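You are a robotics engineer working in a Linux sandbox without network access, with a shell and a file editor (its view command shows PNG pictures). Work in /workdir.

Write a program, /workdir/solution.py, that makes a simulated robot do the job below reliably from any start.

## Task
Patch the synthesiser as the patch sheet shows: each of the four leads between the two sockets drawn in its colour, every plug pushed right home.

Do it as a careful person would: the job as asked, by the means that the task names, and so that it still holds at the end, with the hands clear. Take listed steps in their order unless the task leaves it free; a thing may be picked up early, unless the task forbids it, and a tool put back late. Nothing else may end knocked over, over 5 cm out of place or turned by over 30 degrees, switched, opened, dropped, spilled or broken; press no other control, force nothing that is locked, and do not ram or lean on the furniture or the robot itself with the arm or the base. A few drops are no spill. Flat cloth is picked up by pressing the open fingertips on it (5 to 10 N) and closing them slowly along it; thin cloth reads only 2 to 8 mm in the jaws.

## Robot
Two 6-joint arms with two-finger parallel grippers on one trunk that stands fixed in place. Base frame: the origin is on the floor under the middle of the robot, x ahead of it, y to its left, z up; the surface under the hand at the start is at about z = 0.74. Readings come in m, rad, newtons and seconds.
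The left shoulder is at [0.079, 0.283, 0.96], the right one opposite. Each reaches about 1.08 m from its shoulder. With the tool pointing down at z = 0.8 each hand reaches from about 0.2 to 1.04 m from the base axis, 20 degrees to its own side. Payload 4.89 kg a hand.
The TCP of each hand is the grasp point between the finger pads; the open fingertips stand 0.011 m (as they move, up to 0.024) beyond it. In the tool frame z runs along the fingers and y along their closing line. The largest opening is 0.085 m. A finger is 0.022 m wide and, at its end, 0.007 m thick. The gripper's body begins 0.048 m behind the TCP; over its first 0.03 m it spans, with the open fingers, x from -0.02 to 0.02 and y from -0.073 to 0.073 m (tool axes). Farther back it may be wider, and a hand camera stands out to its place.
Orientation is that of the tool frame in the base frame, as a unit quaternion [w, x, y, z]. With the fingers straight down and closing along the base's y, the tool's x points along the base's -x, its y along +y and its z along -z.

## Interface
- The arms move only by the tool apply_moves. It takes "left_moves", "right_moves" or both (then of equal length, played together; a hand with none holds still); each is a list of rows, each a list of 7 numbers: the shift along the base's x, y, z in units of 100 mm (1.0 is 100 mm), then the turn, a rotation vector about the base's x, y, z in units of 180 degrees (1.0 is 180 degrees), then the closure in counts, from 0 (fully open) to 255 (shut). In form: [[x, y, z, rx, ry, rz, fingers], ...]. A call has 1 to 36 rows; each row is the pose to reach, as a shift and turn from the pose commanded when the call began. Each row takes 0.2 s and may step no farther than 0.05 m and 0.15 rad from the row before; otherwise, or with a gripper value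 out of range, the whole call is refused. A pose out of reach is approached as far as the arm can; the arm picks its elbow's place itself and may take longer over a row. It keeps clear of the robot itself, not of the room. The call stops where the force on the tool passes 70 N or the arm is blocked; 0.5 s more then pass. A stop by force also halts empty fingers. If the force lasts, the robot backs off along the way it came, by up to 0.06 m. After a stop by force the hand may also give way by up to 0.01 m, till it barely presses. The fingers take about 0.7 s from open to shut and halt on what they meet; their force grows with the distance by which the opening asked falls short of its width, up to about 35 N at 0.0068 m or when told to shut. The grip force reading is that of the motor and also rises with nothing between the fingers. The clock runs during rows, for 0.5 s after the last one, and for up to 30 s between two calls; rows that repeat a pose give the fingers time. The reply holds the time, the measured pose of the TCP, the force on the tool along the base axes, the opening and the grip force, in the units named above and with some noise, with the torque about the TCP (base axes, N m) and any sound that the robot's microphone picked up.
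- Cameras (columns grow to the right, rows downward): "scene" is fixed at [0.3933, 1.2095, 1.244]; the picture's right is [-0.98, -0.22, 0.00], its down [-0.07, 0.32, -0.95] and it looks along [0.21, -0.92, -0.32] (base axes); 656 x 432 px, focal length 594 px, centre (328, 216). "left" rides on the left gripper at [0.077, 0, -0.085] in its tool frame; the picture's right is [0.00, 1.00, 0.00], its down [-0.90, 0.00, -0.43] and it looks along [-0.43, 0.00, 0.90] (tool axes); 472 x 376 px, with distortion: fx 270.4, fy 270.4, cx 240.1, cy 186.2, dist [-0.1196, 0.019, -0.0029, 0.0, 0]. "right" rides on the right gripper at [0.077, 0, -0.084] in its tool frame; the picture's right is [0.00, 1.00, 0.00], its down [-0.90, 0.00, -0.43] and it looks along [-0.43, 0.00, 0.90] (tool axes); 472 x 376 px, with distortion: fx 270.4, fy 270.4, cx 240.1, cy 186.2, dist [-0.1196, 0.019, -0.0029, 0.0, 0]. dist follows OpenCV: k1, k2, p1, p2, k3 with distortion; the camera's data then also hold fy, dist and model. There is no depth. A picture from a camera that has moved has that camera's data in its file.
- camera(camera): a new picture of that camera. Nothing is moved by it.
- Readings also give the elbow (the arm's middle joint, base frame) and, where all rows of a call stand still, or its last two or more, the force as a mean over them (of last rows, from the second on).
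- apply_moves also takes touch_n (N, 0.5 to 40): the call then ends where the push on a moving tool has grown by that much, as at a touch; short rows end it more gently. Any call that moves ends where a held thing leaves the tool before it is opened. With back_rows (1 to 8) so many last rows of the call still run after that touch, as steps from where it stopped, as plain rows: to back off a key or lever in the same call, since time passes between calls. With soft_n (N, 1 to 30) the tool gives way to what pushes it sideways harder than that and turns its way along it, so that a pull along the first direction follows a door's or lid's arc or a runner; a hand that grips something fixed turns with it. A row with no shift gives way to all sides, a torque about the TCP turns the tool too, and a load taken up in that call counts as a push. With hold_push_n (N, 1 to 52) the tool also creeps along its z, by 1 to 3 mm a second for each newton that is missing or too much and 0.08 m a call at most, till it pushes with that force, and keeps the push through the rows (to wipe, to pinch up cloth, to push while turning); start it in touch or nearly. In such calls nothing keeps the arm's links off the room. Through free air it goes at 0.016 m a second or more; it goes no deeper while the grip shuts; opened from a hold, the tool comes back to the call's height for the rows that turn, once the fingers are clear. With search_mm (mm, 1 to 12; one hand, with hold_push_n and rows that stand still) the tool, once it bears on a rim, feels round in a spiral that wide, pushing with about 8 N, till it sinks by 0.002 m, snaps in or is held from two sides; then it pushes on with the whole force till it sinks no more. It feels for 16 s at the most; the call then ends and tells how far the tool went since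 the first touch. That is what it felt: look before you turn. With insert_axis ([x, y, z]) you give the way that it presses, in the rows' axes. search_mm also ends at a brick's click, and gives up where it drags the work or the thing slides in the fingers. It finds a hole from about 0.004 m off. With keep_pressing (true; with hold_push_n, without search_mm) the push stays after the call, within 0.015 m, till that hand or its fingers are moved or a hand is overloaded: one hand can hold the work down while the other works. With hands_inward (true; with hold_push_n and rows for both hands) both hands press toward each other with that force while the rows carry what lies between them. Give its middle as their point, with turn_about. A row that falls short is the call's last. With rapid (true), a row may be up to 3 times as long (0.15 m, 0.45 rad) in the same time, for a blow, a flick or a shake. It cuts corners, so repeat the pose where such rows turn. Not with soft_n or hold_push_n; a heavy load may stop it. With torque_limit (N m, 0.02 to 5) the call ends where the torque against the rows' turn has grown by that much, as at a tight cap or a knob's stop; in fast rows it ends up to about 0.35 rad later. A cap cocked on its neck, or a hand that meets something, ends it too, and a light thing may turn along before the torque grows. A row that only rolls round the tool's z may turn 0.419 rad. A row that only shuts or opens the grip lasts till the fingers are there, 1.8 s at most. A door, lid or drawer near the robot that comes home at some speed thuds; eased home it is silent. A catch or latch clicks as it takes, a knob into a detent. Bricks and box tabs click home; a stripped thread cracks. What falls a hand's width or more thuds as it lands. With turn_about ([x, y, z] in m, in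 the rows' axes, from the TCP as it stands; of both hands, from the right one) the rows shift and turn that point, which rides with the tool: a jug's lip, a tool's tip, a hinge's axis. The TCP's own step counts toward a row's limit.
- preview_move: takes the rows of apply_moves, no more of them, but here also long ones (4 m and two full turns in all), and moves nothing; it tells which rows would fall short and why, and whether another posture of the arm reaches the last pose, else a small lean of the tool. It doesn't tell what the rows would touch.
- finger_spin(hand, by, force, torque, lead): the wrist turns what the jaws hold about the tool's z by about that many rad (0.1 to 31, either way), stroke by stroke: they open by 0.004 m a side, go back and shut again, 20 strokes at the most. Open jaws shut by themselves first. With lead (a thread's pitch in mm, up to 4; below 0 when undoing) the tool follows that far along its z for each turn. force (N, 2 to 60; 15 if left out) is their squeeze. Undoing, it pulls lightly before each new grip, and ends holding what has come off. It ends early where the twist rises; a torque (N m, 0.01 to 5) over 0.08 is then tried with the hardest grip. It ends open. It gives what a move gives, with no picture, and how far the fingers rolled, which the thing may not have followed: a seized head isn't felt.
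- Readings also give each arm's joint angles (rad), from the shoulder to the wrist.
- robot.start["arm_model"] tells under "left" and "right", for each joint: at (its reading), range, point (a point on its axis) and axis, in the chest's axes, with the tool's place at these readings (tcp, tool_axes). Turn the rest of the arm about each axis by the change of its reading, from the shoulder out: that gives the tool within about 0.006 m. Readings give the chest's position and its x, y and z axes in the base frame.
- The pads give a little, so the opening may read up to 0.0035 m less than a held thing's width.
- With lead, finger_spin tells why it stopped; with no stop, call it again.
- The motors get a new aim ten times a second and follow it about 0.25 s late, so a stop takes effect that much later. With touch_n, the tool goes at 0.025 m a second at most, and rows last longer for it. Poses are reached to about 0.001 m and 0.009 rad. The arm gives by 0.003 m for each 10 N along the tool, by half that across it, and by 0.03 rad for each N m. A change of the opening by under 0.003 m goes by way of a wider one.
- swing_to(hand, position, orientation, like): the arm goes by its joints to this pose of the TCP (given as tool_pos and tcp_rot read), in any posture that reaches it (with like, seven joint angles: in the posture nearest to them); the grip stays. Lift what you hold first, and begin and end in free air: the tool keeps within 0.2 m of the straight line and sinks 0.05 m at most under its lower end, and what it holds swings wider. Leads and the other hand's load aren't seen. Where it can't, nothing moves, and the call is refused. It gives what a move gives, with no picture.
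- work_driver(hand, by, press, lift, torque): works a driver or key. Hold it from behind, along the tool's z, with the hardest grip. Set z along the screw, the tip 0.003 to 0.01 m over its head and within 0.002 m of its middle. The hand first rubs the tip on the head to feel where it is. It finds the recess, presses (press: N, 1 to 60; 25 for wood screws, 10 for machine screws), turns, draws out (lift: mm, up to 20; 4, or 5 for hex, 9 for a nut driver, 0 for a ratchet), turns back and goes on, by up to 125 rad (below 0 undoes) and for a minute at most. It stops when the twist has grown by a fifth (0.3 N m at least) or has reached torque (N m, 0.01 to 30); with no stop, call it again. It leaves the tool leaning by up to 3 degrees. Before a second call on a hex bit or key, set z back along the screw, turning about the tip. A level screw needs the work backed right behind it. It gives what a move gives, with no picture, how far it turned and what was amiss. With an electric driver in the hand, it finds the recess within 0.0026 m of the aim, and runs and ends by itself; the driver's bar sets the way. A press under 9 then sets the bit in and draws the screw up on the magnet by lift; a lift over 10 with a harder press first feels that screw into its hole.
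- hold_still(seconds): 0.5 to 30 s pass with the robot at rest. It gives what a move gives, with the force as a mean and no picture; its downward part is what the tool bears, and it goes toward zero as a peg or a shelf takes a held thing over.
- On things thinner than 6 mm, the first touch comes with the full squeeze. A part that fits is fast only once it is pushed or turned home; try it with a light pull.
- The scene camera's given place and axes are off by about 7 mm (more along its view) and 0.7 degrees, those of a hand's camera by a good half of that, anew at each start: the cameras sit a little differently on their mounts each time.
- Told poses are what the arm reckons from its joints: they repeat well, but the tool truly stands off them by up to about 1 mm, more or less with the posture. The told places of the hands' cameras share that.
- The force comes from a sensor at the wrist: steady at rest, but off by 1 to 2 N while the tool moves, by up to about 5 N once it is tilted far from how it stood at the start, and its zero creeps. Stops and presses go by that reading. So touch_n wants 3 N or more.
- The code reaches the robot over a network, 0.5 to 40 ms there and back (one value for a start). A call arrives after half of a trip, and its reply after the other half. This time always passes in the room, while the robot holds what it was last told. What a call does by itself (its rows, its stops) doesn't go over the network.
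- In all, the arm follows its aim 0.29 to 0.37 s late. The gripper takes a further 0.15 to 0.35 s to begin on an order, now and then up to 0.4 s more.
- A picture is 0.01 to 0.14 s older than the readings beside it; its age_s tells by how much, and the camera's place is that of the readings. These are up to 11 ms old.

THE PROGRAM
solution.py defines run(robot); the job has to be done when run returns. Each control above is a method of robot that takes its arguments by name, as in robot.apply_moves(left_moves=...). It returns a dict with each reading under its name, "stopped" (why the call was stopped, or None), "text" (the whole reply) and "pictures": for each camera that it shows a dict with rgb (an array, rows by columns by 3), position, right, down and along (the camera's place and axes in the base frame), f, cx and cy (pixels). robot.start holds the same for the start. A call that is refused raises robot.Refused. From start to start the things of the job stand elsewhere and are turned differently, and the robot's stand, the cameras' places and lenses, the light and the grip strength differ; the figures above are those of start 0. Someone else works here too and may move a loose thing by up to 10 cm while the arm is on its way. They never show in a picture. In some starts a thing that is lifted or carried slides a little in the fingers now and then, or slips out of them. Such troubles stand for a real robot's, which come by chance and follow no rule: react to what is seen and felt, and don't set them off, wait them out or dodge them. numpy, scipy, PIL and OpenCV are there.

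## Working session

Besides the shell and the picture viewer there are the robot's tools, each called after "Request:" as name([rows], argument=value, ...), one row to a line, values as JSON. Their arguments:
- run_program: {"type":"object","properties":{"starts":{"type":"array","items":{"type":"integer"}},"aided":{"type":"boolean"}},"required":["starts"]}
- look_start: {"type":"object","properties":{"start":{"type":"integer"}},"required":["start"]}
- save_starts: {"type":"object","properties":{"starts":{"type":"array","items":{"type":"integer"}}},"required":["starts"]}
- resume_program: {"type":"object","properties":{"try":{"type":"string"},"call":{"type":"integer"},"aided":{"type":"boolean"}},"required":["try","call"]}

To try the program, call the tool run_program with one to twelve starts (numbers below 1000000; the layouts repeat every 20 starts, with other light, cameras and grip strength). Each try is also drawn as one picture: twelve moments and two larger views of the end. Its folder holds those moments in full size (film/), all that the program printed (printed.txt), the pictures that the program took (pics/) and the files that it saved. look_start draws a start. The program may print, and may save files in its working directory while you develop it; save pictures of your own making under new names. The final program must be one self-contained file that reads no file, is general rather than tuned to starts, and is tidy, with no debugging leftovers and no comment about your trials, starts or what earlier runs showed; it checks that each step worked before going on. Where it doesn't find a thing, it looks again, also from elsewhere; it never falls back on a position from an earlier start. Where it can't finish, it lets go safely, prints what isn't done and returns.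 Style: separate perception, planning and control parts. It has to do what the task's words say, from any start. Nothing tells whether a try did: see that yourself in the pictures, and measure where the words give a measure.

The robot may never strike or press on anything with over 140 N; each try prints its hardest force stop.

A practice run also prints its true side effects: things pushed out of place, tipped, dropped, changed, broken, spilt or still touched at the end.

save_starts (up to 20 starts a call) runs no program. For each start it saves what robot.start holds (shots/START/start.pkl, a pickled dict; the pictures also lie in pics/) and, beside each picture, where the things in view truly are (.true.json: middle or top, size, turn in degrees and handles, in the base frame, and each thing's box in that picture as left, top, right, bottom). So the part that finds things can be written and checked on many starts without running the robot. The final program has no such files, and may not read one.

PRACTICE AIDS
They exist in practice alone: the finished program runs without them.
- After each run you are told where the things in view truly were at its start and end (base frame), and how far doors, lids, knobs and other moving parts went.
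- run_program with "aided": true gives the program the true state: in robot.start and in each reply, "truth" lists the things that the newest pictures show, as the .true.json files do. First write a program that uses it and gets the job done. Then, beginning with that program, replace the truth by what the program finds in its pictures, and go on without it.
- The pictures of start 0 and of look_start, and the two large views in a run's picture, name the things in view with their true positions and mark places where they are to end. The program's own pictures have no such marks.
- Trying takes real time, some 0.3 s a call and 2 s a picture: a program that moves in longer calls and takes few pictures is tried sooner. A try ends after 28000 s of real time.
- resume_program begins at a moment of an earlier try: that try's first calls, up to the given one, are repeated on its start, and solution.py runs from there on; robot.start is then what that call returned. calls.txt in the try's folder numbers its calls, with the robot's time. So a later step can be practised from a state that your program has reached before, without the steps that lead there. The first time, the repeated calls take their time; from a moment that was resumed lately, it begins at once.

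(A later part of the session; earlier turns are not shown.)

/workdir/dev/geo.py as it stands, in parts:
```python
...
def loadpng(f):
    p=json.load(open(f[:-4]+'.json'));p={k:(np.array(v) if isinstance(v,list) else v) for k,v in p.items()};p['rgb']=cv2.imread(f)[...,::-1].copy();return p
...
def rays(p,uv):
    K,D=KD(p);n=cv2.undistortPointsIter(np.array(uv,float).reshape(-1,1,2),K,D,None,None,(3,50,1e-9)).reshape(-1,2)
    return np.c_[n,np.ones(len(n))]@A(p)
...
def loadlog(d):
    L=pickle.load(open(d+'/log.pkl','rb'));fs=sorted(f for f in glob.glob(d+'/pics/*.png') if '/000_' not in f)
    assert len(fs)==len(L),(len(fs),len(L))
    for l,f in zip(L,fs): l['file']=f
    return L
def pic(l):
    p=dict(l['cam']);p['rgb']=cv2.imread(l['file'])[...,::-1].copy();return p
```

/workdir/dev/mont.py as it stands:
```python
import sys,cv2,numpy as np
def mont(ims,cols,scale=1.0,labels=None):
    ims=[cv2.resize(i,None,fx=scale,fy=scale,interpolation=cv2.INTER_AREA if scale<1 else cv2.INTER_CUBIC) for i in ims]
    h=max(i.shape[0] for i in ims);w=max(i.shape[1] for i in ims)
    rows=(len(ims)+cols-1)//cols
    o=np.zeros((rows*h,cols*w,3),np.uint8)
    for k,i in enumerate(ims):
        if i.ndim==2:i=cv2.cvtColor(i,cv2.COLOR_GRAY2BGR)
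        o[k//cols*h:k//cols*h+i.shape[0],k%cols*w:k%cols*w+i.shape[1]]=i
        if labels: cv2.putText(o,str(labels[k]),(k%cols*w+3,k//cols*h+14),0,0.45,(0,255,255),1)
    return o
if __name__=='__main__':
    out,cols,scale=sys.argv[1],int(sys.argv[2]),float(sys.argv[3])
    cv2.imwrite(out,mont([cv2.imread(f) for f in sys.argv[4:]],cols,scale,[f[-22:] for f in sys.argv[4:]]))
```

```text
truly, at the start (base frame, m): blue patch lead middle [0.658, 0.382, 0.743]; blue jack plug middle [0.763, 0.402, 0.747], turned 87.0 degrees; blue jack plug middle [0.76, 0.348, 0.747], turned 87.0 degrees; yellow patch lead middle [0.554, 0.186, 0.743]; yellow jack plug middle [0.655, 0.223, 0.747], turned 96.0 degrees; yellow jack plug middle [0.66, 0.169, 0.747], turned 96.0 degrees; green patch lead middle [0.59, 0.105, 0.743]; green jack plug middle [0.697, 0.119, 0.747], turned 83.0 degrees; green jack plug middle [0.69, 0.065, 0.747], turned 83.0 degrees; red patch lead middle [0.568, -0.058, 0.743]; red jack plug middle [0.674, -0.039, 0.747], turned 85.0 degrees; red jack plug middle [0.67, -0.093, 0.747], turned 85.0 degrees; synthesiser gain knob middle [0.828, -0.048, 0.822], turned to 135.0 degrees (shut 0.0, open 270.0); synthesiser decay knob middle [0.826, 0.009, 0.822], turned to 135.0 degrees (shut 0.0, open 270.0); synthesiser rate knob middle [0.818, 0.275, 0.822], turned to 135.0 degrees (shut 0.0, open 270.0); synthesiser peak knob middle [0.824, 0.058, 0.822], turned to 135.0 degrees (shut 0.0, open 270.0)
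truly, at the end (base frame, m): blue patch lead middle [0.658, 0.382, 0.743]; blue jack plug middle [0.763, 0.402, 0.747], turned 87.0 degrees; blue jack plug middle [0.76, 0.348, 0.747], turned 87.0 degrees; yellow patch lead middle [0.554, 0.186, 0.743]; yellow jack plug middle [0.655, 0.223, 0.747], turned 96.0 degrees; yellow jack plug middle [0.66, 0.169, 0.747], turned 96.0 degrees; green patch lead middle [0.59, 0.105, 0.743]; green jack plug middle [0.697, 0.119, 0.747], turned 83.0 degrees; green jack plug middle [0.69, 0.065, 0.747], turned 83.0 degrees; red patch lead middle [0.433, -0.185, 0.744]; red jack plug middle [0.544, -0.149, 0.747], turned 92.0 degrees; red jack plug middle [0.529, -0.228, 0.747], turned 87.0 degrees; synthesiser decay knob middle [0.826, 0.009, 0.822], turned to 135.0 degrees (shut 0.0, open 270.0); synthesiser gain knob middle [0.828, -0.048, 0.822], turned to 135.0 degrees (shut 0.0, open 270.0); synthesiser peak knob middle [0.824, 0.058, 0.822], turned to 135.0 degrees (shut 0.0, open 270.0); synthesiser cutoff knob middle [0.823, 0.111, 0.822], turned to 135.0 degrees (shut 0.0, open 270.0)
truly, parts that move: synthesiser gain knob turns from 0 (shut) to 270 (open) degrees: 135 at the start, 135 to 135 on the way, 135 at the end; synthesiser decay knob turns from 0 (shut) to 270 (open) degrees: 135 at the start, 135 to 135 on the way, 135 at the end; synthesiser rate knob turns from 0 (shut) to 270 (open) degrees: 135 at the start, 135 to 135 on the way, 135 at the end; synthesiser peak knob turns from 0 (shut) to 270 (open) degrees: 135 at the start, 135 to 135 on the way, 135 at the end; synthesiser tune knob turns from 0 (shut) to 270 (open) degrees: 135 at the start, 135 to 135 on the way, 135 at the end; synthesiser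 shape knob turns from 0 (shut) to 270 (open) degrees: 135 at the start, 135 to 135 on the way, 135 at the end; synthesiser cutoff knob turns from 0 (shut) to 270 (open) degrees: 135 at the start, 135 to 135 on the way, 135 at the end
4 0.0 
      12 above red jack plug [0.674, -0.039, 0.747] 85.0 90 tool [-11.9  54.4  59. ]
      12 above red jack plug [0.67, -0.093, 0.747] 85.0 90 tool [-12.4   0.2  58.9]
r down 40.9 [0.6578, -0.092, 0.7659] [-0.2 -0.   0.4] F [1.2, 0.9, 0.4] T [-0.13, 0.18, 0.02] w 0.0284 0.1 
r shut 42.1 [0.6578, -0.092, 0.7658] [-0.2 -0.   0.3] F [1.1, 0.5, 0.3] T [-0.06, 0.17, 0.02] w 0.014 39.4 
      13 shut red jack plug [0.674, -0.039, 0.747] 85.0 90 tool [-11.6  54.1  19. ]
      13 shut red jack plug [0.669, -0.093, 0.747] 85.0 90 tool [-11.2  -0.1  18.8]
r lift 43.4 [0.6577, -0.0922, 0.8157] [-0.3 -0.2  0.2] F [0.9, 0.5, -0.2] T [-0.06, 0.12, -0.01] w 0.014 39.5 
      14 held red jack plug [0.674, -0.037, 0.747] 85.0 90 tool [-11.3  56.2  68.9]
      14 held red jack plug [0.669, -0.093, 0.797] 85.0 90 tool [-11.3   0.1  18.7]
r lift 49.7 [0.6575, -0.0927, 1.1753] [-0.5 -0.7 -0.2] F [0.3, 0.3, -0.3] T [-0.04, 0.04, -0.01] w 0.014 39.8 
      15 held red jack plug [0.573, -0.084, 0.859] -103.0 3 tool [ 85.1   8.2 316.1]
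      15 held red jack plug [0.669, -0.092, 1.157] 90.0 90 tool [-11.5   0.6  18.3]
r carry 53.8 [0.6341, -0.1529, 1.12] [-0.7  0.5  0. ] F [1.2, 0.4, -0.2] T [-0.04, 0.17, 0.01] w 0.014 40.1 
r carry 56.3 [0.6346, -0.1535, 1.0598] [-0.2 -0.1 -0.2] F [0.5, 0.3, 0.4] T [-0.04, 0.08, 0.01] w 0.014 39.8 
      16 held red jack plug [0.55, -0.149, 0.774] -120.0 18 tool [ 85.2   4.1 285.6]
      16 held red jack plug [0.646, -0.154, 1.041] 90.0 90 tool [-11.4  -0.6  18.8]
r carry 59.2 [0.5345, -0.1573, 1.0353] [-0.4 -0.4  0.3] F [1.1, 0.9, 0.8] T [-0.1, 0.16, 0.0] w 0.014 39.5 
r carry 61.5 [0.5147, -0.1574, 0.9603] [-0.2  0.2  0.3] F [1.3, 0.5, 0.8] T [-0.06, 0.18, 0.01] w 0.014 39.9 
      17 held red jack plug [0.522, -0.144, 0.753] -154.0 73 tool [ -6.9  13.  207.3]
      17 held red jack plug [0.526, -0.157, 0.941] 90.0 90 tool [-11.3   0.3  19.3]
r carry 66.3 [0.5175, -0.2276, 0.7701] [ 0.1 -0.   0.1] F [0.9, 0.3, 0.5] T [-0.04, 0.13, 0.01] w 0.014 39.7 
      18 held red jack plug [0.544, -0.149, 0.747] 92.0 90 tool [-26.6  78.5  23.3]
      18 held red jack plug [0.529, -0.228, 0.751] 90.0 90 tool [-11.5  -0.5  19.1]
r open 67.7 [0.5175, -0.2276, 0.7701] [ 0.1 -0.   0.1] F [0.5, 0.5, 0.7] T [-0.08, 0.08, 0.01] w 0.0284 0.0 
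r up 68.7 [0.5171, -0.2274, 0.8299] [-0.3  0.2 -0.1] F [0.9, -0.1, -0.3] T [0.02, 0.14, -0.02] w 0.0284 0.0 
r over 71.0 [0.5938, -0.0257, 1.0575] [-0.6  0.2 -0.1] F [0.8, 1.3, -0.3] T [-0.2, 0.12, 0.06] w 0.0848 0.0

start 308: the program ran to its end; ended at 70 s after 47 calls; force stops 0; side effects: none; picture: runs/007_start308/film.png
truly, at the start (base frame, m): blue patch lead middle [0.619, 0.368, 0.743]; blue jack plug middle [0.721, 0.337, 0.747], turned 59.0 degrees; blue jack plug middle [0.694, 0.291, 0.747], turned 59.0 degrees; yellow patch lead middle [0.636, 0.193, 0.743]; yellow jack plug middle [0.74, 0.22, 0.747], turned 90.0 degrees; yellow jack plug middle [0.741, 0.166, 0.747], turned 90.0 degrees; green patch lead middle [0.645, 0.084, 0.743]; green jack plug middle [0.743, 0.127, 0.747], turned 99.0 degrees; green jack plug middle [0.751, 0.074, 0.747], turned 99.0 degrees; red patch lead middle [0.59, -0.077, 0.743]; red jack plug middle [0.682, -0.021, 0.747], turned 106.0 degrees; red jack plug middle [0.698, -0.073, 0.747], turned 107.0 degrees; synthesiser rate knob middle [0.873, 0.314, 0.822], turned to 135.0 degrees (shut 0.0, open 270.0); synthesiser tune knob middle [0.874, 0.257, 0.822], turned to 135.0 degrees (shut 0.0, open 270.0); synthesiser shape knob middle [0.876, 0.2, 0.822], turned to 135.0 degrees (shut 0.0, open 270.0); synthesiser cutoff knob middle [0.877, 0.151, 0.822], turned to 135.0 degrees (shut 0.0, open 270.0)
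truly, at the end (base frame, m): blue patch lead middle [0.619, 0.368, 0.743]; blue jack plug middle [0.721, 0.337, 0.747], turned 59.0 degrees; blue jack plug middle [0.694, 0.291, 0.747], turned 59.0 degrees; yellow patch lead middle [0.636, 0.193, 0.743]; yellow jack plug middle [0.74, 0.22, 0.747], turned 90.0 degrees; yellow jack plug middle [0.741, 0.166, 0.747], turned 90.0 degrees; green patch lead middle [0.645, 0.084, 0.743]; green jack plug middle [0.743, 0.127, 0.747], turned 99.0 degrees; green jack plug middle [0.751, 0.074, 0.747], turned 99.0 degrees; red patch lead middle [0.47, -0.154, 0.744]; red jack plug middle [0.571, -0.114, 0.747], turned 92.0 degrees; red jack plug middle [0.577, -0.183, 0.747], turned 91.0 degrees; synthesiser decay knob middle [0.879, 0.048, 0.822], turned to 135.0 degrees (shut 0.0, open 270.0); synthesiser gain knob middle [0.881, -0.009, 0.822], turned to 135.0 degrees (shut 0.0, open 270.0); synthesiser peak knob middle [0.878, 0.097, 0.822], turned to 135.0 degrees (shut 0.0, open 270.0); synthesiser cutoff knob middle [0.877, 0.151, 0.822], turned to 135.0 degrees (shut 0.0, open 270.0)
truly, parts that move: synthesiser rate knob turns from 0 (shut) to 270 (open) degrees: 135 at the start, 135 to 135 on the way, 135 at the end; synthesiser tune knob turns from 0 (shut) to 270 (open) degrees: 135 at the start, 135 to 135 on the way, 135 at the end; synthesiser shape knob turns from 0 (shut) to 270 (open) degrees: 135 at the start, 135 to 135 on the way, 135 at the end; synthesiser cutoff knob turns from 0 (shut) to 270 (open) degrees: 135 at the start, 135 to 135 on the way, 135 at the end; synthesiser peak knob turns from 0 (shut) to 270 (open) degrees: 135 at the start, 135 to 135 on the way, 135 at the end; synthesiser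 decay knob turns from 0 (shut) to 270 (open) degrees: 135 at the start, 135 to 135 on the way, 135 at the end; synthesiser gain knob turns from 0 (shut) to 270 (open) degrees: 135 at the start, 135 to 135 on the way, 135 at the end
 above red jack plug [0.682, -0.021, 0.747] 106.0 90 tool [-12.3  54.6  58.5]
      12 above red jack plug [0.698, -0.073, 0.747] 107.0 90 tool [-12.3   0.2  58.5]
r down 40.4 [0.6867, -0.0766, 0.7654] [ 0.2 -0.1 -0.1] F [0.1, -0.3, 0.3] T [0.04, 0.01, 0.02] w 0.0284 0.0 
r shut 41.6 [0.6867, -0.0766, 0.7654] [ 0.2 -0.1 -0.1] F [-0.1, -0.1, 0.1] T [0.0, -0.02, 0.01] w 0.0141 30.2 
      13 shut red jack plug [0.682, -0.021, 0.747] 106.0 90 tool [-11.8  54.6  18.3]
      13 shut red jack plug [0.698, -0.073, 0.747] 107.0 90 tool [-11.9   0.2  18.4]
r lift 43.0 [0.6862, -0.0766, 0.8149] [-0.3 -0.1 -0.6] F [0.1, 0.1, -0.1] T [-0.01, -0.01, -0.01] w 0.0141 30.5 
      14 held red jack plug [0.682, -0.019, 0.747] 106.0 90 tool [-13.   56.4  67.8]
      14 held red jack plug [0.697, -0.073, 0.797] 107.0 90 tool [-11.4   0.3  17.9]
r lift 49.3 [0.6863, -0.0767, 1.1751] [-0.2 -0.2 -0.4] F [0.0, 0.6, -0.4] T [-0.09, -0.03, 0.0] w 0.0141 30.4 
      15 held red jack plug [0.604, -0.062, 0.859] -103.0 4 tool [ 81.   16.8 316.3]
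      15 held red jack plug [0.698, -0.077, 1.157] 90.0 90 tool [-11.8  -0.2  18.1]
r carry 53.0 [0.6841, -0.1104, 1.1204] [-0.3 -0.2  0.4] F [0.0, 0.2, -0.3] T [-0.01, 0.0, 0.0] w 0.0141 31.1 
r carry 55.5 [0.6843, -0.1101, 1.0598] [-0.1  0.1 -0.2] F [0.3, -0.1, -0.2] T [0.01, 0.03, 0.0] w 0.0141 31.1 
      16 held red jack plug [0.601, -0.111, 0.774] -109.0 19 tool [ 83.3  -1.3 285.8]
      16 held red jack plug [0.696, -0.11, 1.041] 90.0 90 tool [-11.7   0.   18.8]
r carry 58.4 [0.5838, -0.1123, 1.0351] [-0.6 -0.3  0.1] F [0.0, 0.3, -0.1] T [-0.05, -0.03, 0.0] w 0.0141 30.7 
r carry 60.7 [0.5641, -0.1123, 0.96] [-0.3  0.   0. ] F [0.2, 0.0, 0.1] T [0.0, 0.02, -0.01] w 0.0141 31.2 
      17 held red jack plug [0.571, -0.104, 0.752] -146.0 75 tool [ -6.9   7.9 208. ]
      17 held red jack plug [0.576, -0.112, 0.941] 90.0 90 tool [-11.9   0.2  19. ]
r carry 65.6 [0.5653, -0.1822, 0.7697] [-0.3  0.1 -0.3] F [0.0, 0.0, 0.0] T [0.0, 0.01, 0.0] w 0.0141 30.8 
      18 held red jack plug [0.571, -0.114, 0.747] 92.0 90 tool [-5.8 68.1 22.8]
      18 held red jack plug [0.577, -0.182, 0.751] 90.0 90 tool [-11.7   0.1  18.7]
r open 66.9 [0.5652, -0.1822, 0.7697] [-0.4  0.1 -0.3] F [-0.1, 0.3, 0.1] T [-0.04, -0.01, 0.01] w 0.0284 0.2 
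r up 68.0 [0.5653, -0.1823, 0.8295] [-0.3  0.  -0.5] F [-0.4, -0.1, -0.2] T [0.0, -0.06, 0.0] w 0.0284 0.0 
r over 70.5 [0.6456, 0.0185, 1.0573] [-0.6 -0.  -0.3] F [-0.5, 0.6, -1.0] T [-0.09, -0.05, 0.02] w 0.0851 0.0
```

```bash
cd /workdir; cat > tmp/t.py <<'E'
import sys;sys.path.insert(0,'dev')
from geo import *
from mont import mont
ims=[]
for s in [26,36,23]:
    L=loadlog(f'runs/007_start{s}');ims+=[pic(L[i])['rgb'][::-1,::-1,::-1][60:] for i in [11,15,17,19]]
cv2.imwrite('tmp/a.png',mont(ims,4,1))
for s,uv in [(0,[(556,410),(478,110),(36,340)]),(1,[(655,410),(440,40)]),(5,[(122,430),(165,100)])]:
    p=loadpng(f'shots/{s}/pics/000_scene.png');r=rays(p,uv);print(s,np.round(p['position']+r*((0.74-p['position'][2])/r[:,2:]),3))
E
python3 tmp/t.py; grep -h -E "[a-z]{4,} [a-z]{2,} [a-z]" runs/007*/printed.txt | grep -v jack | cut -c1-500 | head -3
```

```text
0 [[ 0.242  0.491  0.74 ]
 [ 0.307 -2.141  0.74 ]
 [ 1.042  0.487  0.74 ]]
1 [[ 0.134  0.238  0.74 ]
 [ 0.221 -2.541  0.74 ]]
5 [[0.222 0.338 0.74 ]
 [0.944 0.363 0.74 ]]
r over 34.4 [0.7153, 0.1248, 0.9722] [ 41.2 -14.2 -85.4] F [0.0, 0.0, 0.1] T [-0.01, 0.0, -0.01] w 0.0851 0.1  right hand out of reach, approached as far as the arm can: row 5 (row 5: joint 3 at its end (1 is at the shoulder); short by 0.022 m and 0.017 rad)
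r over 36.8 [0.6868, 0.0889, 1.0388] [  7.6  -5.1 -18.8] F [-1.5, -1.0, 0.5] T [0.17, -0.24, -0.02] w 0.0851 0.1  right hand out of reach, approached as far as the arm can: row 7 (row 7: joint 3 at its end (1 is at the shoulder); short by 0.02 m and 0.017 rad)
```

View /workdir/tmp/a.png

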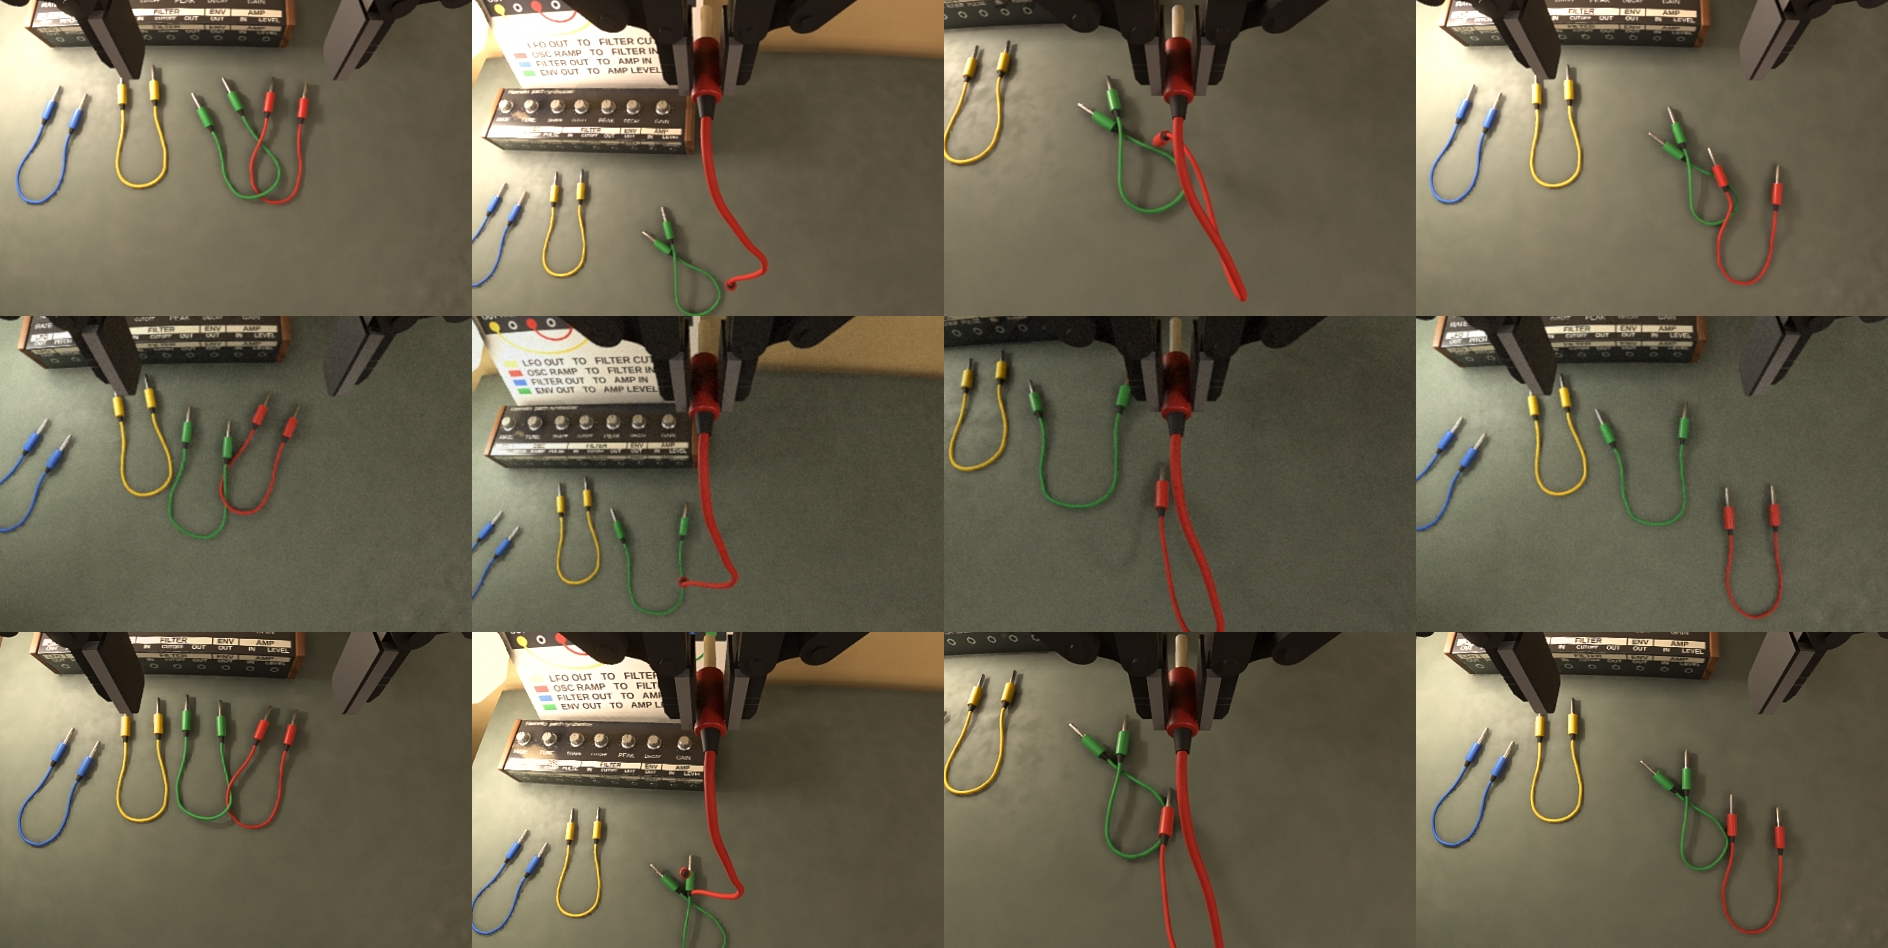

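```bash
cd /workdir && ls && ls dev tmp runs && cat dev/geo.py && cat dev/mont.py && cat dev/proto.py
```

```text
dev
pics
runs
shots
solution.py
start0
tmp
dev:
base.py
geo.py
mont.py
pk.py
proto.py

runs:
002_start0
003_start0
004_start3
006_start1
006_start12
006_start2
006_start6
007_start104
007_start207
007_start23
007_start25
007_start26
007_start308
007_start32
007_start36

tmp:
a.png
b.png
t.py
import numpy as np,cv2,pickle,json
def load(f):
    d=pickle.load(open(f,'rb'));return list(d['pictures'].values())[0]
def loadpng(f):
    p=json.load(open(f[:-4]+'.json'));p={k:(np.array(v) if isinstance(v,list) else v) for k,v in p.items()};p['rgb']=cv2.imread(f)[...,::-1].copy();return p
def KD(p): return np.array([[p['f'],0,p['cx']],[0,p.get('fy',p['f']),p['cy']],[0,0,1.]]),np.array(p.get('dist',np.zeros(5)),float)
def A(p): return np.array([p['right'],p['down'],p['along']])
def rays(p,uv):
    K,D=KD(p);n=cv2.undistortPointsIter(np.array(uv,float).reshape(-1,1,2),K,D,None,None,(3,50,1e-9)).reshape(-1,2)
    return np.c_[n,np.ones(len(n))]@A(p)
def proj(p,X):
    K,D=KD(p);c=(np.array(X,float).reshape(-1,3)-p['position'])@A(p).T
    x=c[:,0]/c[:,2];y=c[:,1]/c[:,2];r=x*x+y*y;k=1+D[0]*r+D[1]*r*r+D[4]*r**3
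    return np.c_[(x*k+2*D[2]*x*y+D[3]*(r+2*x*x))*K[0,0]+K[0,2],(y*k+D[2]*(r+2*y*y)+2*D[3]*x*y)*K[1,1]+K[1,2]]
def ortho(p,o,u,v,w,h):
    jj,ii=np.meshgrid(np.arange(w),np.arange(h))
    X=np.array(o)+jj[...,None]*np.array(u)+ii[...,None]*np.array(v)
    m=proj(p,X).reshape(h,w,2).astype(np.float32)
    return cv2.remap(p['rgb'],m[...,0],m[...,1],cv2.INTER_CUBIC)
import glob
def loadlog(d):
    L=pickle.load(open(d+'/log.pkl','rb'));fs=sorted(f for f in glob.glob(d+'/pics/*.png') if '/000_' not in f)
    assert len(fs)==len(L),(len(fs),len(L))
    for l,f in zip(L,fs): l['file']=f
    return L
def pic(l):
    p=dict(l['cam']);p['rgb']=cv2.imread(l['file'])[...,::-1].copy();return p
import sys,cv2,numpy as np
def mont(ims,cols,scale=1.0,labels=None):
    ims=[cv2.resize(i,None,fx=scale,fy=scale,interpolation=cv2.INTER_AREA if scale<1 else cv2.INTER_CUBIC) for i in ims]
    h=max(i.shape[0] for i in ims);w=max(i.shape[1] for i in ims)
    rows=(len(ims)+cols-1)//cols
    o=np.zeros((rows*h,cols*w,3),np.uint8)
    for k,i in enumerate(ims):
        if i.ndim==2:i=cv2.cvtColor(i,cv2.COLOR_GRAY2BGR)
        o[k//cols*h:k//cols*h+i.shape[0],k%cols*w:k%cols*w+i.shape[1]]=i
        if labels: cv2.putText(o,str(labels[k]),(k%cols*w+3,k//cols*h+14),0,0.45,(0,255,255),1)
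    return o
if __name__=='__main__':
    out,cols,scale=sys.argv[1],int(sys.argv[2]),float(sys.argv[3])
    cv2.imwrite(out,mont([cv2.imread(f) for f in sys.argv[4:]],cols,scale,[f[-22:] for f in sys.argv[4:]]))
import numpy as np, cv2, pickle
from scipy.spatial.transform import Rotation as Rot
R0=np.diag([-1.,1,-1]);Z=np.array([0,0,1.])
def ori(yaw=0,pitch=0,roll=0):
    return Rot.from_euler('z',yaw,degrees=True).as_matrix()@Rot.from_euler('y',-pitch,degrees=True).as_matrix()@Rot.from_euler('z',roll,degrees=True).as_matrix()@R0
def hd(a):return np.array([np.cos(np.radians(a)),np.sin(np.radians(a)),0])
LOG=[]
class H:
    def __init__(s,robot,side,st):
        s.r=robot;s.side=side;s.st=st;s.g=0;s.cp=s.pos();s.cr=s.rot()
    def pos(s): return np.array(s.st['last'][s.side+'_tool_pos'])
    def F(s): return np.array(s.st['last'][s.side+'_contact_force'])
    def w(s): return s.st['last'][s.side+'_width']
    def rot(s):
        q=s.st['last'][s.side+'_tcp_rot'];return Rot.from_quat([*q[1:],q[0]]).as_matrix()
    def go(s,p=None,R=None,g=None,step=0.04,hold=0,tag='',**k):
        d=np.zeros(3) if p is None else np.array(p)-s.cp
        rv=np.zeros(3) if R is None else Rot.from_matrix(R@s.cr.T).as_rotvec()
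        if g is not None:s.g=g
        n=int(max(1,np.ceil(np.linalg.norm(d)/step),np.ceil(np.linalg.norm(rv)/0.13)));n=min(n,36-hold)
        rows=[[*map(float,d*10*i/n),*map(float,rv/np.pi*i/n),s.g] for i in range(1,n+1)]
        rows+=[rows[-1]]*hold
        r=s.r.apply_moves(**{s.side+'_moves':rows},**k);s.st['last']=r
        s.cp=s.cp+d;s.cr=Rot.from_rotvec(rv).as_matrix()@s.cr
        print(s.side[0],tag,r['time'],r[s.side+'_tool_pos'],np.round((s.pos()-s.cp)*1e3,1),'F',r[s.side+'_contact_force'],'T',r[s.side+'_wrist_torque'],'w',r[s.side+'_width'],r[s.side+'_gripper_force'],r['stopped'] or '',*[l for l in r['text'].split('\n') if not l.startswith(('left','right','time','chest'))])
        if r['stopped']:s.cp=s.pos();s.cr=s.rot()
        return r
    def pic(s,tag,col=None):
        r=s.r.camera(camera=s.side);p=dict(r['pictures'][s.side]);p.pop('rgb')
        LOG.append(dict(tag=tag,col=col,side=s.side,truth=r['truth'],pos=s.pos(),rot=s.rot(),w=s.w(),cam=p));pickle.dump(LOG,open('log.pkl','wb'))
        for t in r['truth']:
            if t['name']=='patch synthesiser':s.st['syn']=(np.array(t['centre']),t['yaw']+90)
            if col and col+' jack' in t['name']:print('     ',len(LOG)-1,tag,t['name'],t['centre'],t['yaw'],t['tilt'],'tool',np.round(s.rot().T@(t['centre']-s.pos())*1e3,1))
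        return r['truth']
    def view(s,target,rng,yaw,pitch,roll=0,tag='view',off=0):
        R=ori(yaw,pitch,roll);a=np.radians(25.5+off);cam=target-rng*R@[-np.sin(a),0,np.cos(a)]
        s.go(cam-R@[0.077,0,-0.085],R,tag=tag);return s.pic(tag)
def run(robot):
    st={'last':robot.start}
    L=H(robot,'left',st);R=H(robot,'right',st)
    ko=dict(rate=.171,tune=.114,shape=.057,cutoff=.008,peak=-.046,decay=-.095,gain=-.152)
    st['syn']=(np.mean([np.array(t['centre'])-[.009,ko[t['name'].split()[1]],0] for t in robot.start['truth'] if 'knob' in t['name']],0),0)
    def P(d,y,z):
        c,a=st['syn'];p=c-hd(a)*(0.058+d)+hd(a+90)*y;p[2]=z;return p
    def Q(p):
        c,a=st['syn'];return -(p-c)@hd(a)-0.058,(p-c)@hd(a+90)
    cur=[None]
    def use(h):
        if cur[0] is not h:
            o=L if h is R else R
            o.go([0.5,st['syn'][0][1]*0.5+(0.55 if o is L else -0.55),1.05],ori(),tag='park');cur[0]=h
    for h,sg in ((L,1),(R,-1)):
        use(h)
        h.view(P(0,0,.774),.29,0,40,tag='row')
        if h is L: h.view(P(-.22,0,.98),.36,0,55,tag='sheet',off=-4)
        h.view(P(0,.04*sg,.774),.2,30,30,20,tag='row')
        h.view(P(0,.04*sg,.774),.2,-30,30,-20,tag='row')
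        h.view(P(0,.04*sg,.774),.17,0,0,0,tag='row',off=10)
        h.view(P(0.17,0,.74),.42,0,-15,0,tag='over',off=-8)
    def move(col,which,dest):
        sock=isinstance(dest,int);yd=(4.5-dest)*.038 if sock else dest[1]
        for attempt in range(3):
            h=cur[0];h.g=0
            T=h.view(P(0.17,0,.74),.42,0,-15,0,tag='over',off=-8)
            T=[t for t in T if t['name']==col+' jack plug' and t['centre'][2]<0.768]
            if not T: print('NONE',col);return
            t=max(T,key=lambda t:which*t['centre'][1])
            a=(t['yaw']-90+90)%180-90;g=np.array(t['centre'])
            print('MOVE',col,which,dest,np.round(Q(g),3),t['yaw'],t['tilt'],t['centre'])
            if abs(a)>55 and which*a<0:a+=180*which
            g=g-.012*hd(a);g[2]+=0.0185
            ym=(g[1]+P(0,yd,0)[1])/2
            if ym>0.1:h=L
            if ym<-0.1:h=R
            use(h)
            h.go(g+0.04*Z,ori(a),g=170,tag='above');h.pic('above',col)
            h.go(g,ori(a),touch_n=5,step=.01,tag='down');h.go(g=255,tag='shut');h.pic('shut',col)
            h.go(g+0.045*Z,step=0.02,tag='lift')
            ay=st['syn'][1]
            e=P(.056,yd,.7925) if sock else P(*dest,.7665)
            h.go([*e[:2],.812],ori(ay),step=.02,tag='carry')
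            h.go(e,step=.01,tag='lower',hold=3,touch_n=5);T=h.pic('held',col)
            if h.w()<.011:
                print('LOST');h.go(h.cp+.06*Z,g=170);continue
            if sock:
                r=h.go(e+hd(ay)*.02,step=.003,touch_n=9,hold=3,tag='enter')
                if r['stopped']:
                    print('MISS');h.go(e);h.go(P(.12,yd,.80));h.go(P(.12,yd,.767),touch_n=5);h.go(g=170);h.go(h.cp+.06*Z);continue
                h.go(e+hd(ay)*.041,step=.003,hold=3,tag='push')
                for j in range(5):
                    if -h.F()@hd(ay)>19:break
                    h.go(h.cp+hd(ay)*.0015,hold=3,tag='push')
                h.go(h.pos(),tag='relax')
            h.go(g=180,tag='open');h.go(h.cp+.06*Z,step=.02,tag='up');return
    move('red',-1,(.215,-.22));move('red',1,(.215,-.16))
    move('green',-1,9);move('green',1,7)
    move('blue',1,(.2,.25));move('blue',-1,(.2,.19))
    move('yellow',1,0);move('yellow',-1,5)
    move('red',1,(.215,-.02));move('red',-1,(.215,-.07));move('red',1,(.2,.08));move('red',-1,(.2,.02));move('red',1,2);move('red',-1,4)
    move('blue',-1,(.215,.05));move('blue',1,(.215,.10));move('blue',-1,(.215,-.08));move('blue',1,(.19,-.02));move('blue',-1,8);move('blue',1,6)
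    h=cur[0];h.g=0;h.view(P(0.17,0,.74),.42,0,-15,0,tag='over',off=-8)
    h.view(P(0.0,0,.774),.25,0,0,0,tag='end')
```

```bash
cd /workdir && cat solution.py; ls runs/007_start26 runs/007_start26/* | head -80
```

```text
import numpy as np, cv2, pickle
from scipy.spatial.transform import Rotation as Rot
R0=np.diag([-1.,1,-1]);Z=np.array([0,0,1.])
def ori(yaw=0,pitch=0,roll=0):
    return Rot.from_euler('z',yaw,degrees=True).as_matrix()@Rot.from_euler('y',-pitch,degrees=True).as_matrix()@Rot.from_euler('z',roll,degrees=True).as_matrix()@R0
def hd(a):return np.array([np.cos(np.radians(a)),np.sin(np.radians(a)),0])
LOG=[]
class H:
    def __init__(s,robot,side,st):
        s.r=robot;s.side=side;s.st=st;s.g=0;s.cp=s.pos();s.cr=s.rot()
    def pos(s): return np.array(s.st['last'][s.side+'_tool_pos'])
    def F(s): return np.array(s.st['last'][s.side+'_contact_force'])
    def w(s): return s.st['last'][s.side+'_width']
    def rot(s):
        q=s.st['last'][s.side+'_tcp_rot'];return Rot.from_quat([*q[1:],q[0]]).as_matrix()
    def go(s,p=None,R=None,g=None,step=0.04,hold=0,tag='',**k):
        d=np.zeros(3) if p is None else np.array(p)-s.cp
        rv=np.zeros(3) if R is None else Rot.from_matrix(R@s.cr.T).as_rotvec()
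        if g is not None:s.g=g
        n=int(max(1,np.ceil(np.linalg.norm(d)/step),np.ceil(np.linalg.norm(rv)/0.13)));n=min(n,36-hold)
        rows=[[*map(float,d*10*i/n),*map(float,rv/np.pi*i/n),s.g] for i in range(1,n+1)]
        rows+=[rows[-1]]*hold
        r=s.r.apply_moves(**{s.side+'_moves':rows},**k);s.st['last']=r
        s.cp=s.cp+d;s.cr=Rot.from_rotvec(rv).as_matrix()@s.cr
        print(s.side[0],tag,r['time'],r[s.side+'_tool_pos'],np.round((s.pos()-s.cp)*1e3,1),'F',r[s.side+'_contact_force'],'T',r[s.side+'_wrist_torque'],'w',r[s.side+'_width'],r[s.side+'_gripper_force'],r['stopped'] or '',*[l for l in r['text'].split('\n') if not l.startswith(('left_','right_','left joints','right joints','time','chest'))])
        if r['stopped'] or (np.linalg.norm(s.pos()-s.cp)>.003 and tag!='push'):s.cp=s.pos();s.cr=s.rot()
        return r
    def pic(s,tag,col=None):
        r=s.r.camera(camera=s.side);p=dict(r['pictures'][s.side]);p.pop('rgb')
        LOG.append(dict(tag=tag,col=col,side=s.side,truth=r['truth'],pos=s.pos(),rot=s.rot(),w=s.w(),cam=p));pickle.dump(LOG,open('log.pkl','wb'))
        for t in r['truth']:
            if t['name']=='patch synthesiser':s.st['syn']=(np.array(t['centre']),t['yaw']+90)
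            if col and col+' jack' in t['name']:print('     ',len(LOG)-1,tag,t['name'],t['centre'],t['yaw'],t['tilt'],'tool',np.round(s.rot().T@(t['centre']-s.pos())*1e3,1))
        return r['truth']
    def view(s,target,rng,yaw,pitch,roll=0,tag='view',off=0):
        R=ori(yaw,pitch,roll);a=np.radians(25.5+off);cam=target-rng*R@[-np.sin(a),0,np.cos(a)]
        s.go(cam-R@[0.077,0,-0.085],R,tag=tag);return s.pic(tag)
def run(robot):
    st={'last':robot.start}
    L=H(robot,'left',st);R=H(robot,'right',st)
    ko=dict(rate=.171,tune=.114,shape=.057,cutoff=.008,peak=-.046,decay=-.095,gain=-.152)
    st['syn']=(np.mean([np.array(t['centre'])-[.009,ko[t['name'].split()[1]],0] for t in robot.start['truth'] if 'knob' in t['name']],0),0)
    def P(d,y,z):
        c,a=st['syn'];p=c-hd(a)*(0.058+d)+hd(a+90)*y;p[2]=z;return p
    def Q(p):
        c,a=st['syn'];return -(p-c)@hd(a)-0.058,(p-c)@hd(a+90)
    cur=[None]
    def use(h):
        if cur[0] is not h:
            o=L if h is R else R
            o.go([0.5,st['syn'][0][1]*0.5+(0.55 if o is L else -0.55),1.05],ori(),tag='park');cur[0]=h
    for h,sg in ((L,1),(R,-1)):
        use(h)
        h.view(P(0,0,.774),.29,0,40,tag='row')
        if h is L: h.view(P(-.22,0,.98),.36,0,55,tag='sheet',off=-4)
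        h.view(P(0,.04*sg,.774),.2,30,30,20,tag='row')
        h.view(P(0,.04*sg,.774),.2,-30,30,-20,tag='row')
        h.view(P(0,.04*sg,.774),.17,0,0,0,tag='row',off=10)
        h.view(P(0.17,0,.74),.42,0,-15,0,tag='over',off=-8)

    h=R
    def over():
        h.g=0;return h.view(P(0.2,-0.12,.74),.42,0,-15,0,tag='over',off=-8)
    T=over();col='red'
    T=[t for t in T if t['name']==col+' jack plug'];t=min(T,key=lambda t:t['centre'][1])
    a=t['yaw']-90;g=np.array(t['centre'])-.012*hd(a);g[2]+=.0185
    h.go(g+0.04*Z,ori(a),g=170,tag='above');h.pic('above',col)
    h.go(g,ori(a),touch_n=5,step=.01,tag='down');h.go(g=255,tag='shut');h.pic('shut',col)
    h.go(g+0.05*Z,step=0.02,tag='lift');h.pic('held',col)
    h.go(g+0.41*Z,ori(0),step=0.015,tag='lift',hold=4);h.pic('held',col)
    dB,yB=.25,-.25
    h.go(P(dB-.12,yB,1.12),step=.01,hold=8,tag='carry')
    h.go(P(dB-.12,yB,1.06),step=.01,hold=2,tag='carry');h.pic('held',col)
    h.go(P(dB-.02,yB,1.035),step=.01,tag='carry')
    h.go(P(dB,yB,.96),step=.01,tag='carry');h.pic('held',col)
    h.go(P(dB,yB-.07,.77),step=.01,tag='carry');h.pic('held',col)
    h.go(g=170,tag='open');h.go(h.cp+.06*Z,tag='up');over()
runs/007_start26/calls.txt
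runs/007_start26/film.png
runs/007_start26/log.pkl
runs/007_start26/printed.txt
runs/007_start26/solution.py

runs/007_start26:
calls.txt
film
film.png
log.pkl
pics
printed.txt
solution.py

runs/007_start26/film:
00_0s.png
01_6s.png
02_12s.png
03_21s.png
04_27s.png
05_32s.png
06_44s.png
07_50s.png
08_56s.png
09_61s.png
10_68s.png
11_71s.png

runs/007_start26/pics:
000_left.json
000_left.png
000_right.json
000_right.png
000_scene.json
000_scene.png
003_left.json
003_left.png
006_left.json
006_left.png
008_left.json
008_left.png
011_left.json
011_left.png
013_left.json
013_left.png
015_left.json
015_left.png
019_right.json
019_right.png
022_right.json
022_right.png
024_right.json
024_right.png
027_right.json
027_right.png
029_right.json
029_right.png
031_right.json
031_right.png
034_right.json
034_right.png
037_right.json
037_right.png
040_right.json
040_right.png
043_right.json
043_right.png
047_right.json
047_right.png
051_right.json
051_right.png
053_right.json
053_right.png
058_right.json
058_right.png
```

```bash
cd /workdir && python dev/mont.py tmp/a.png 4 0.8 $(ls runs/007_start26/pics/*.png | grep -v 000_ | head -20)
```

```text
(no output)
```

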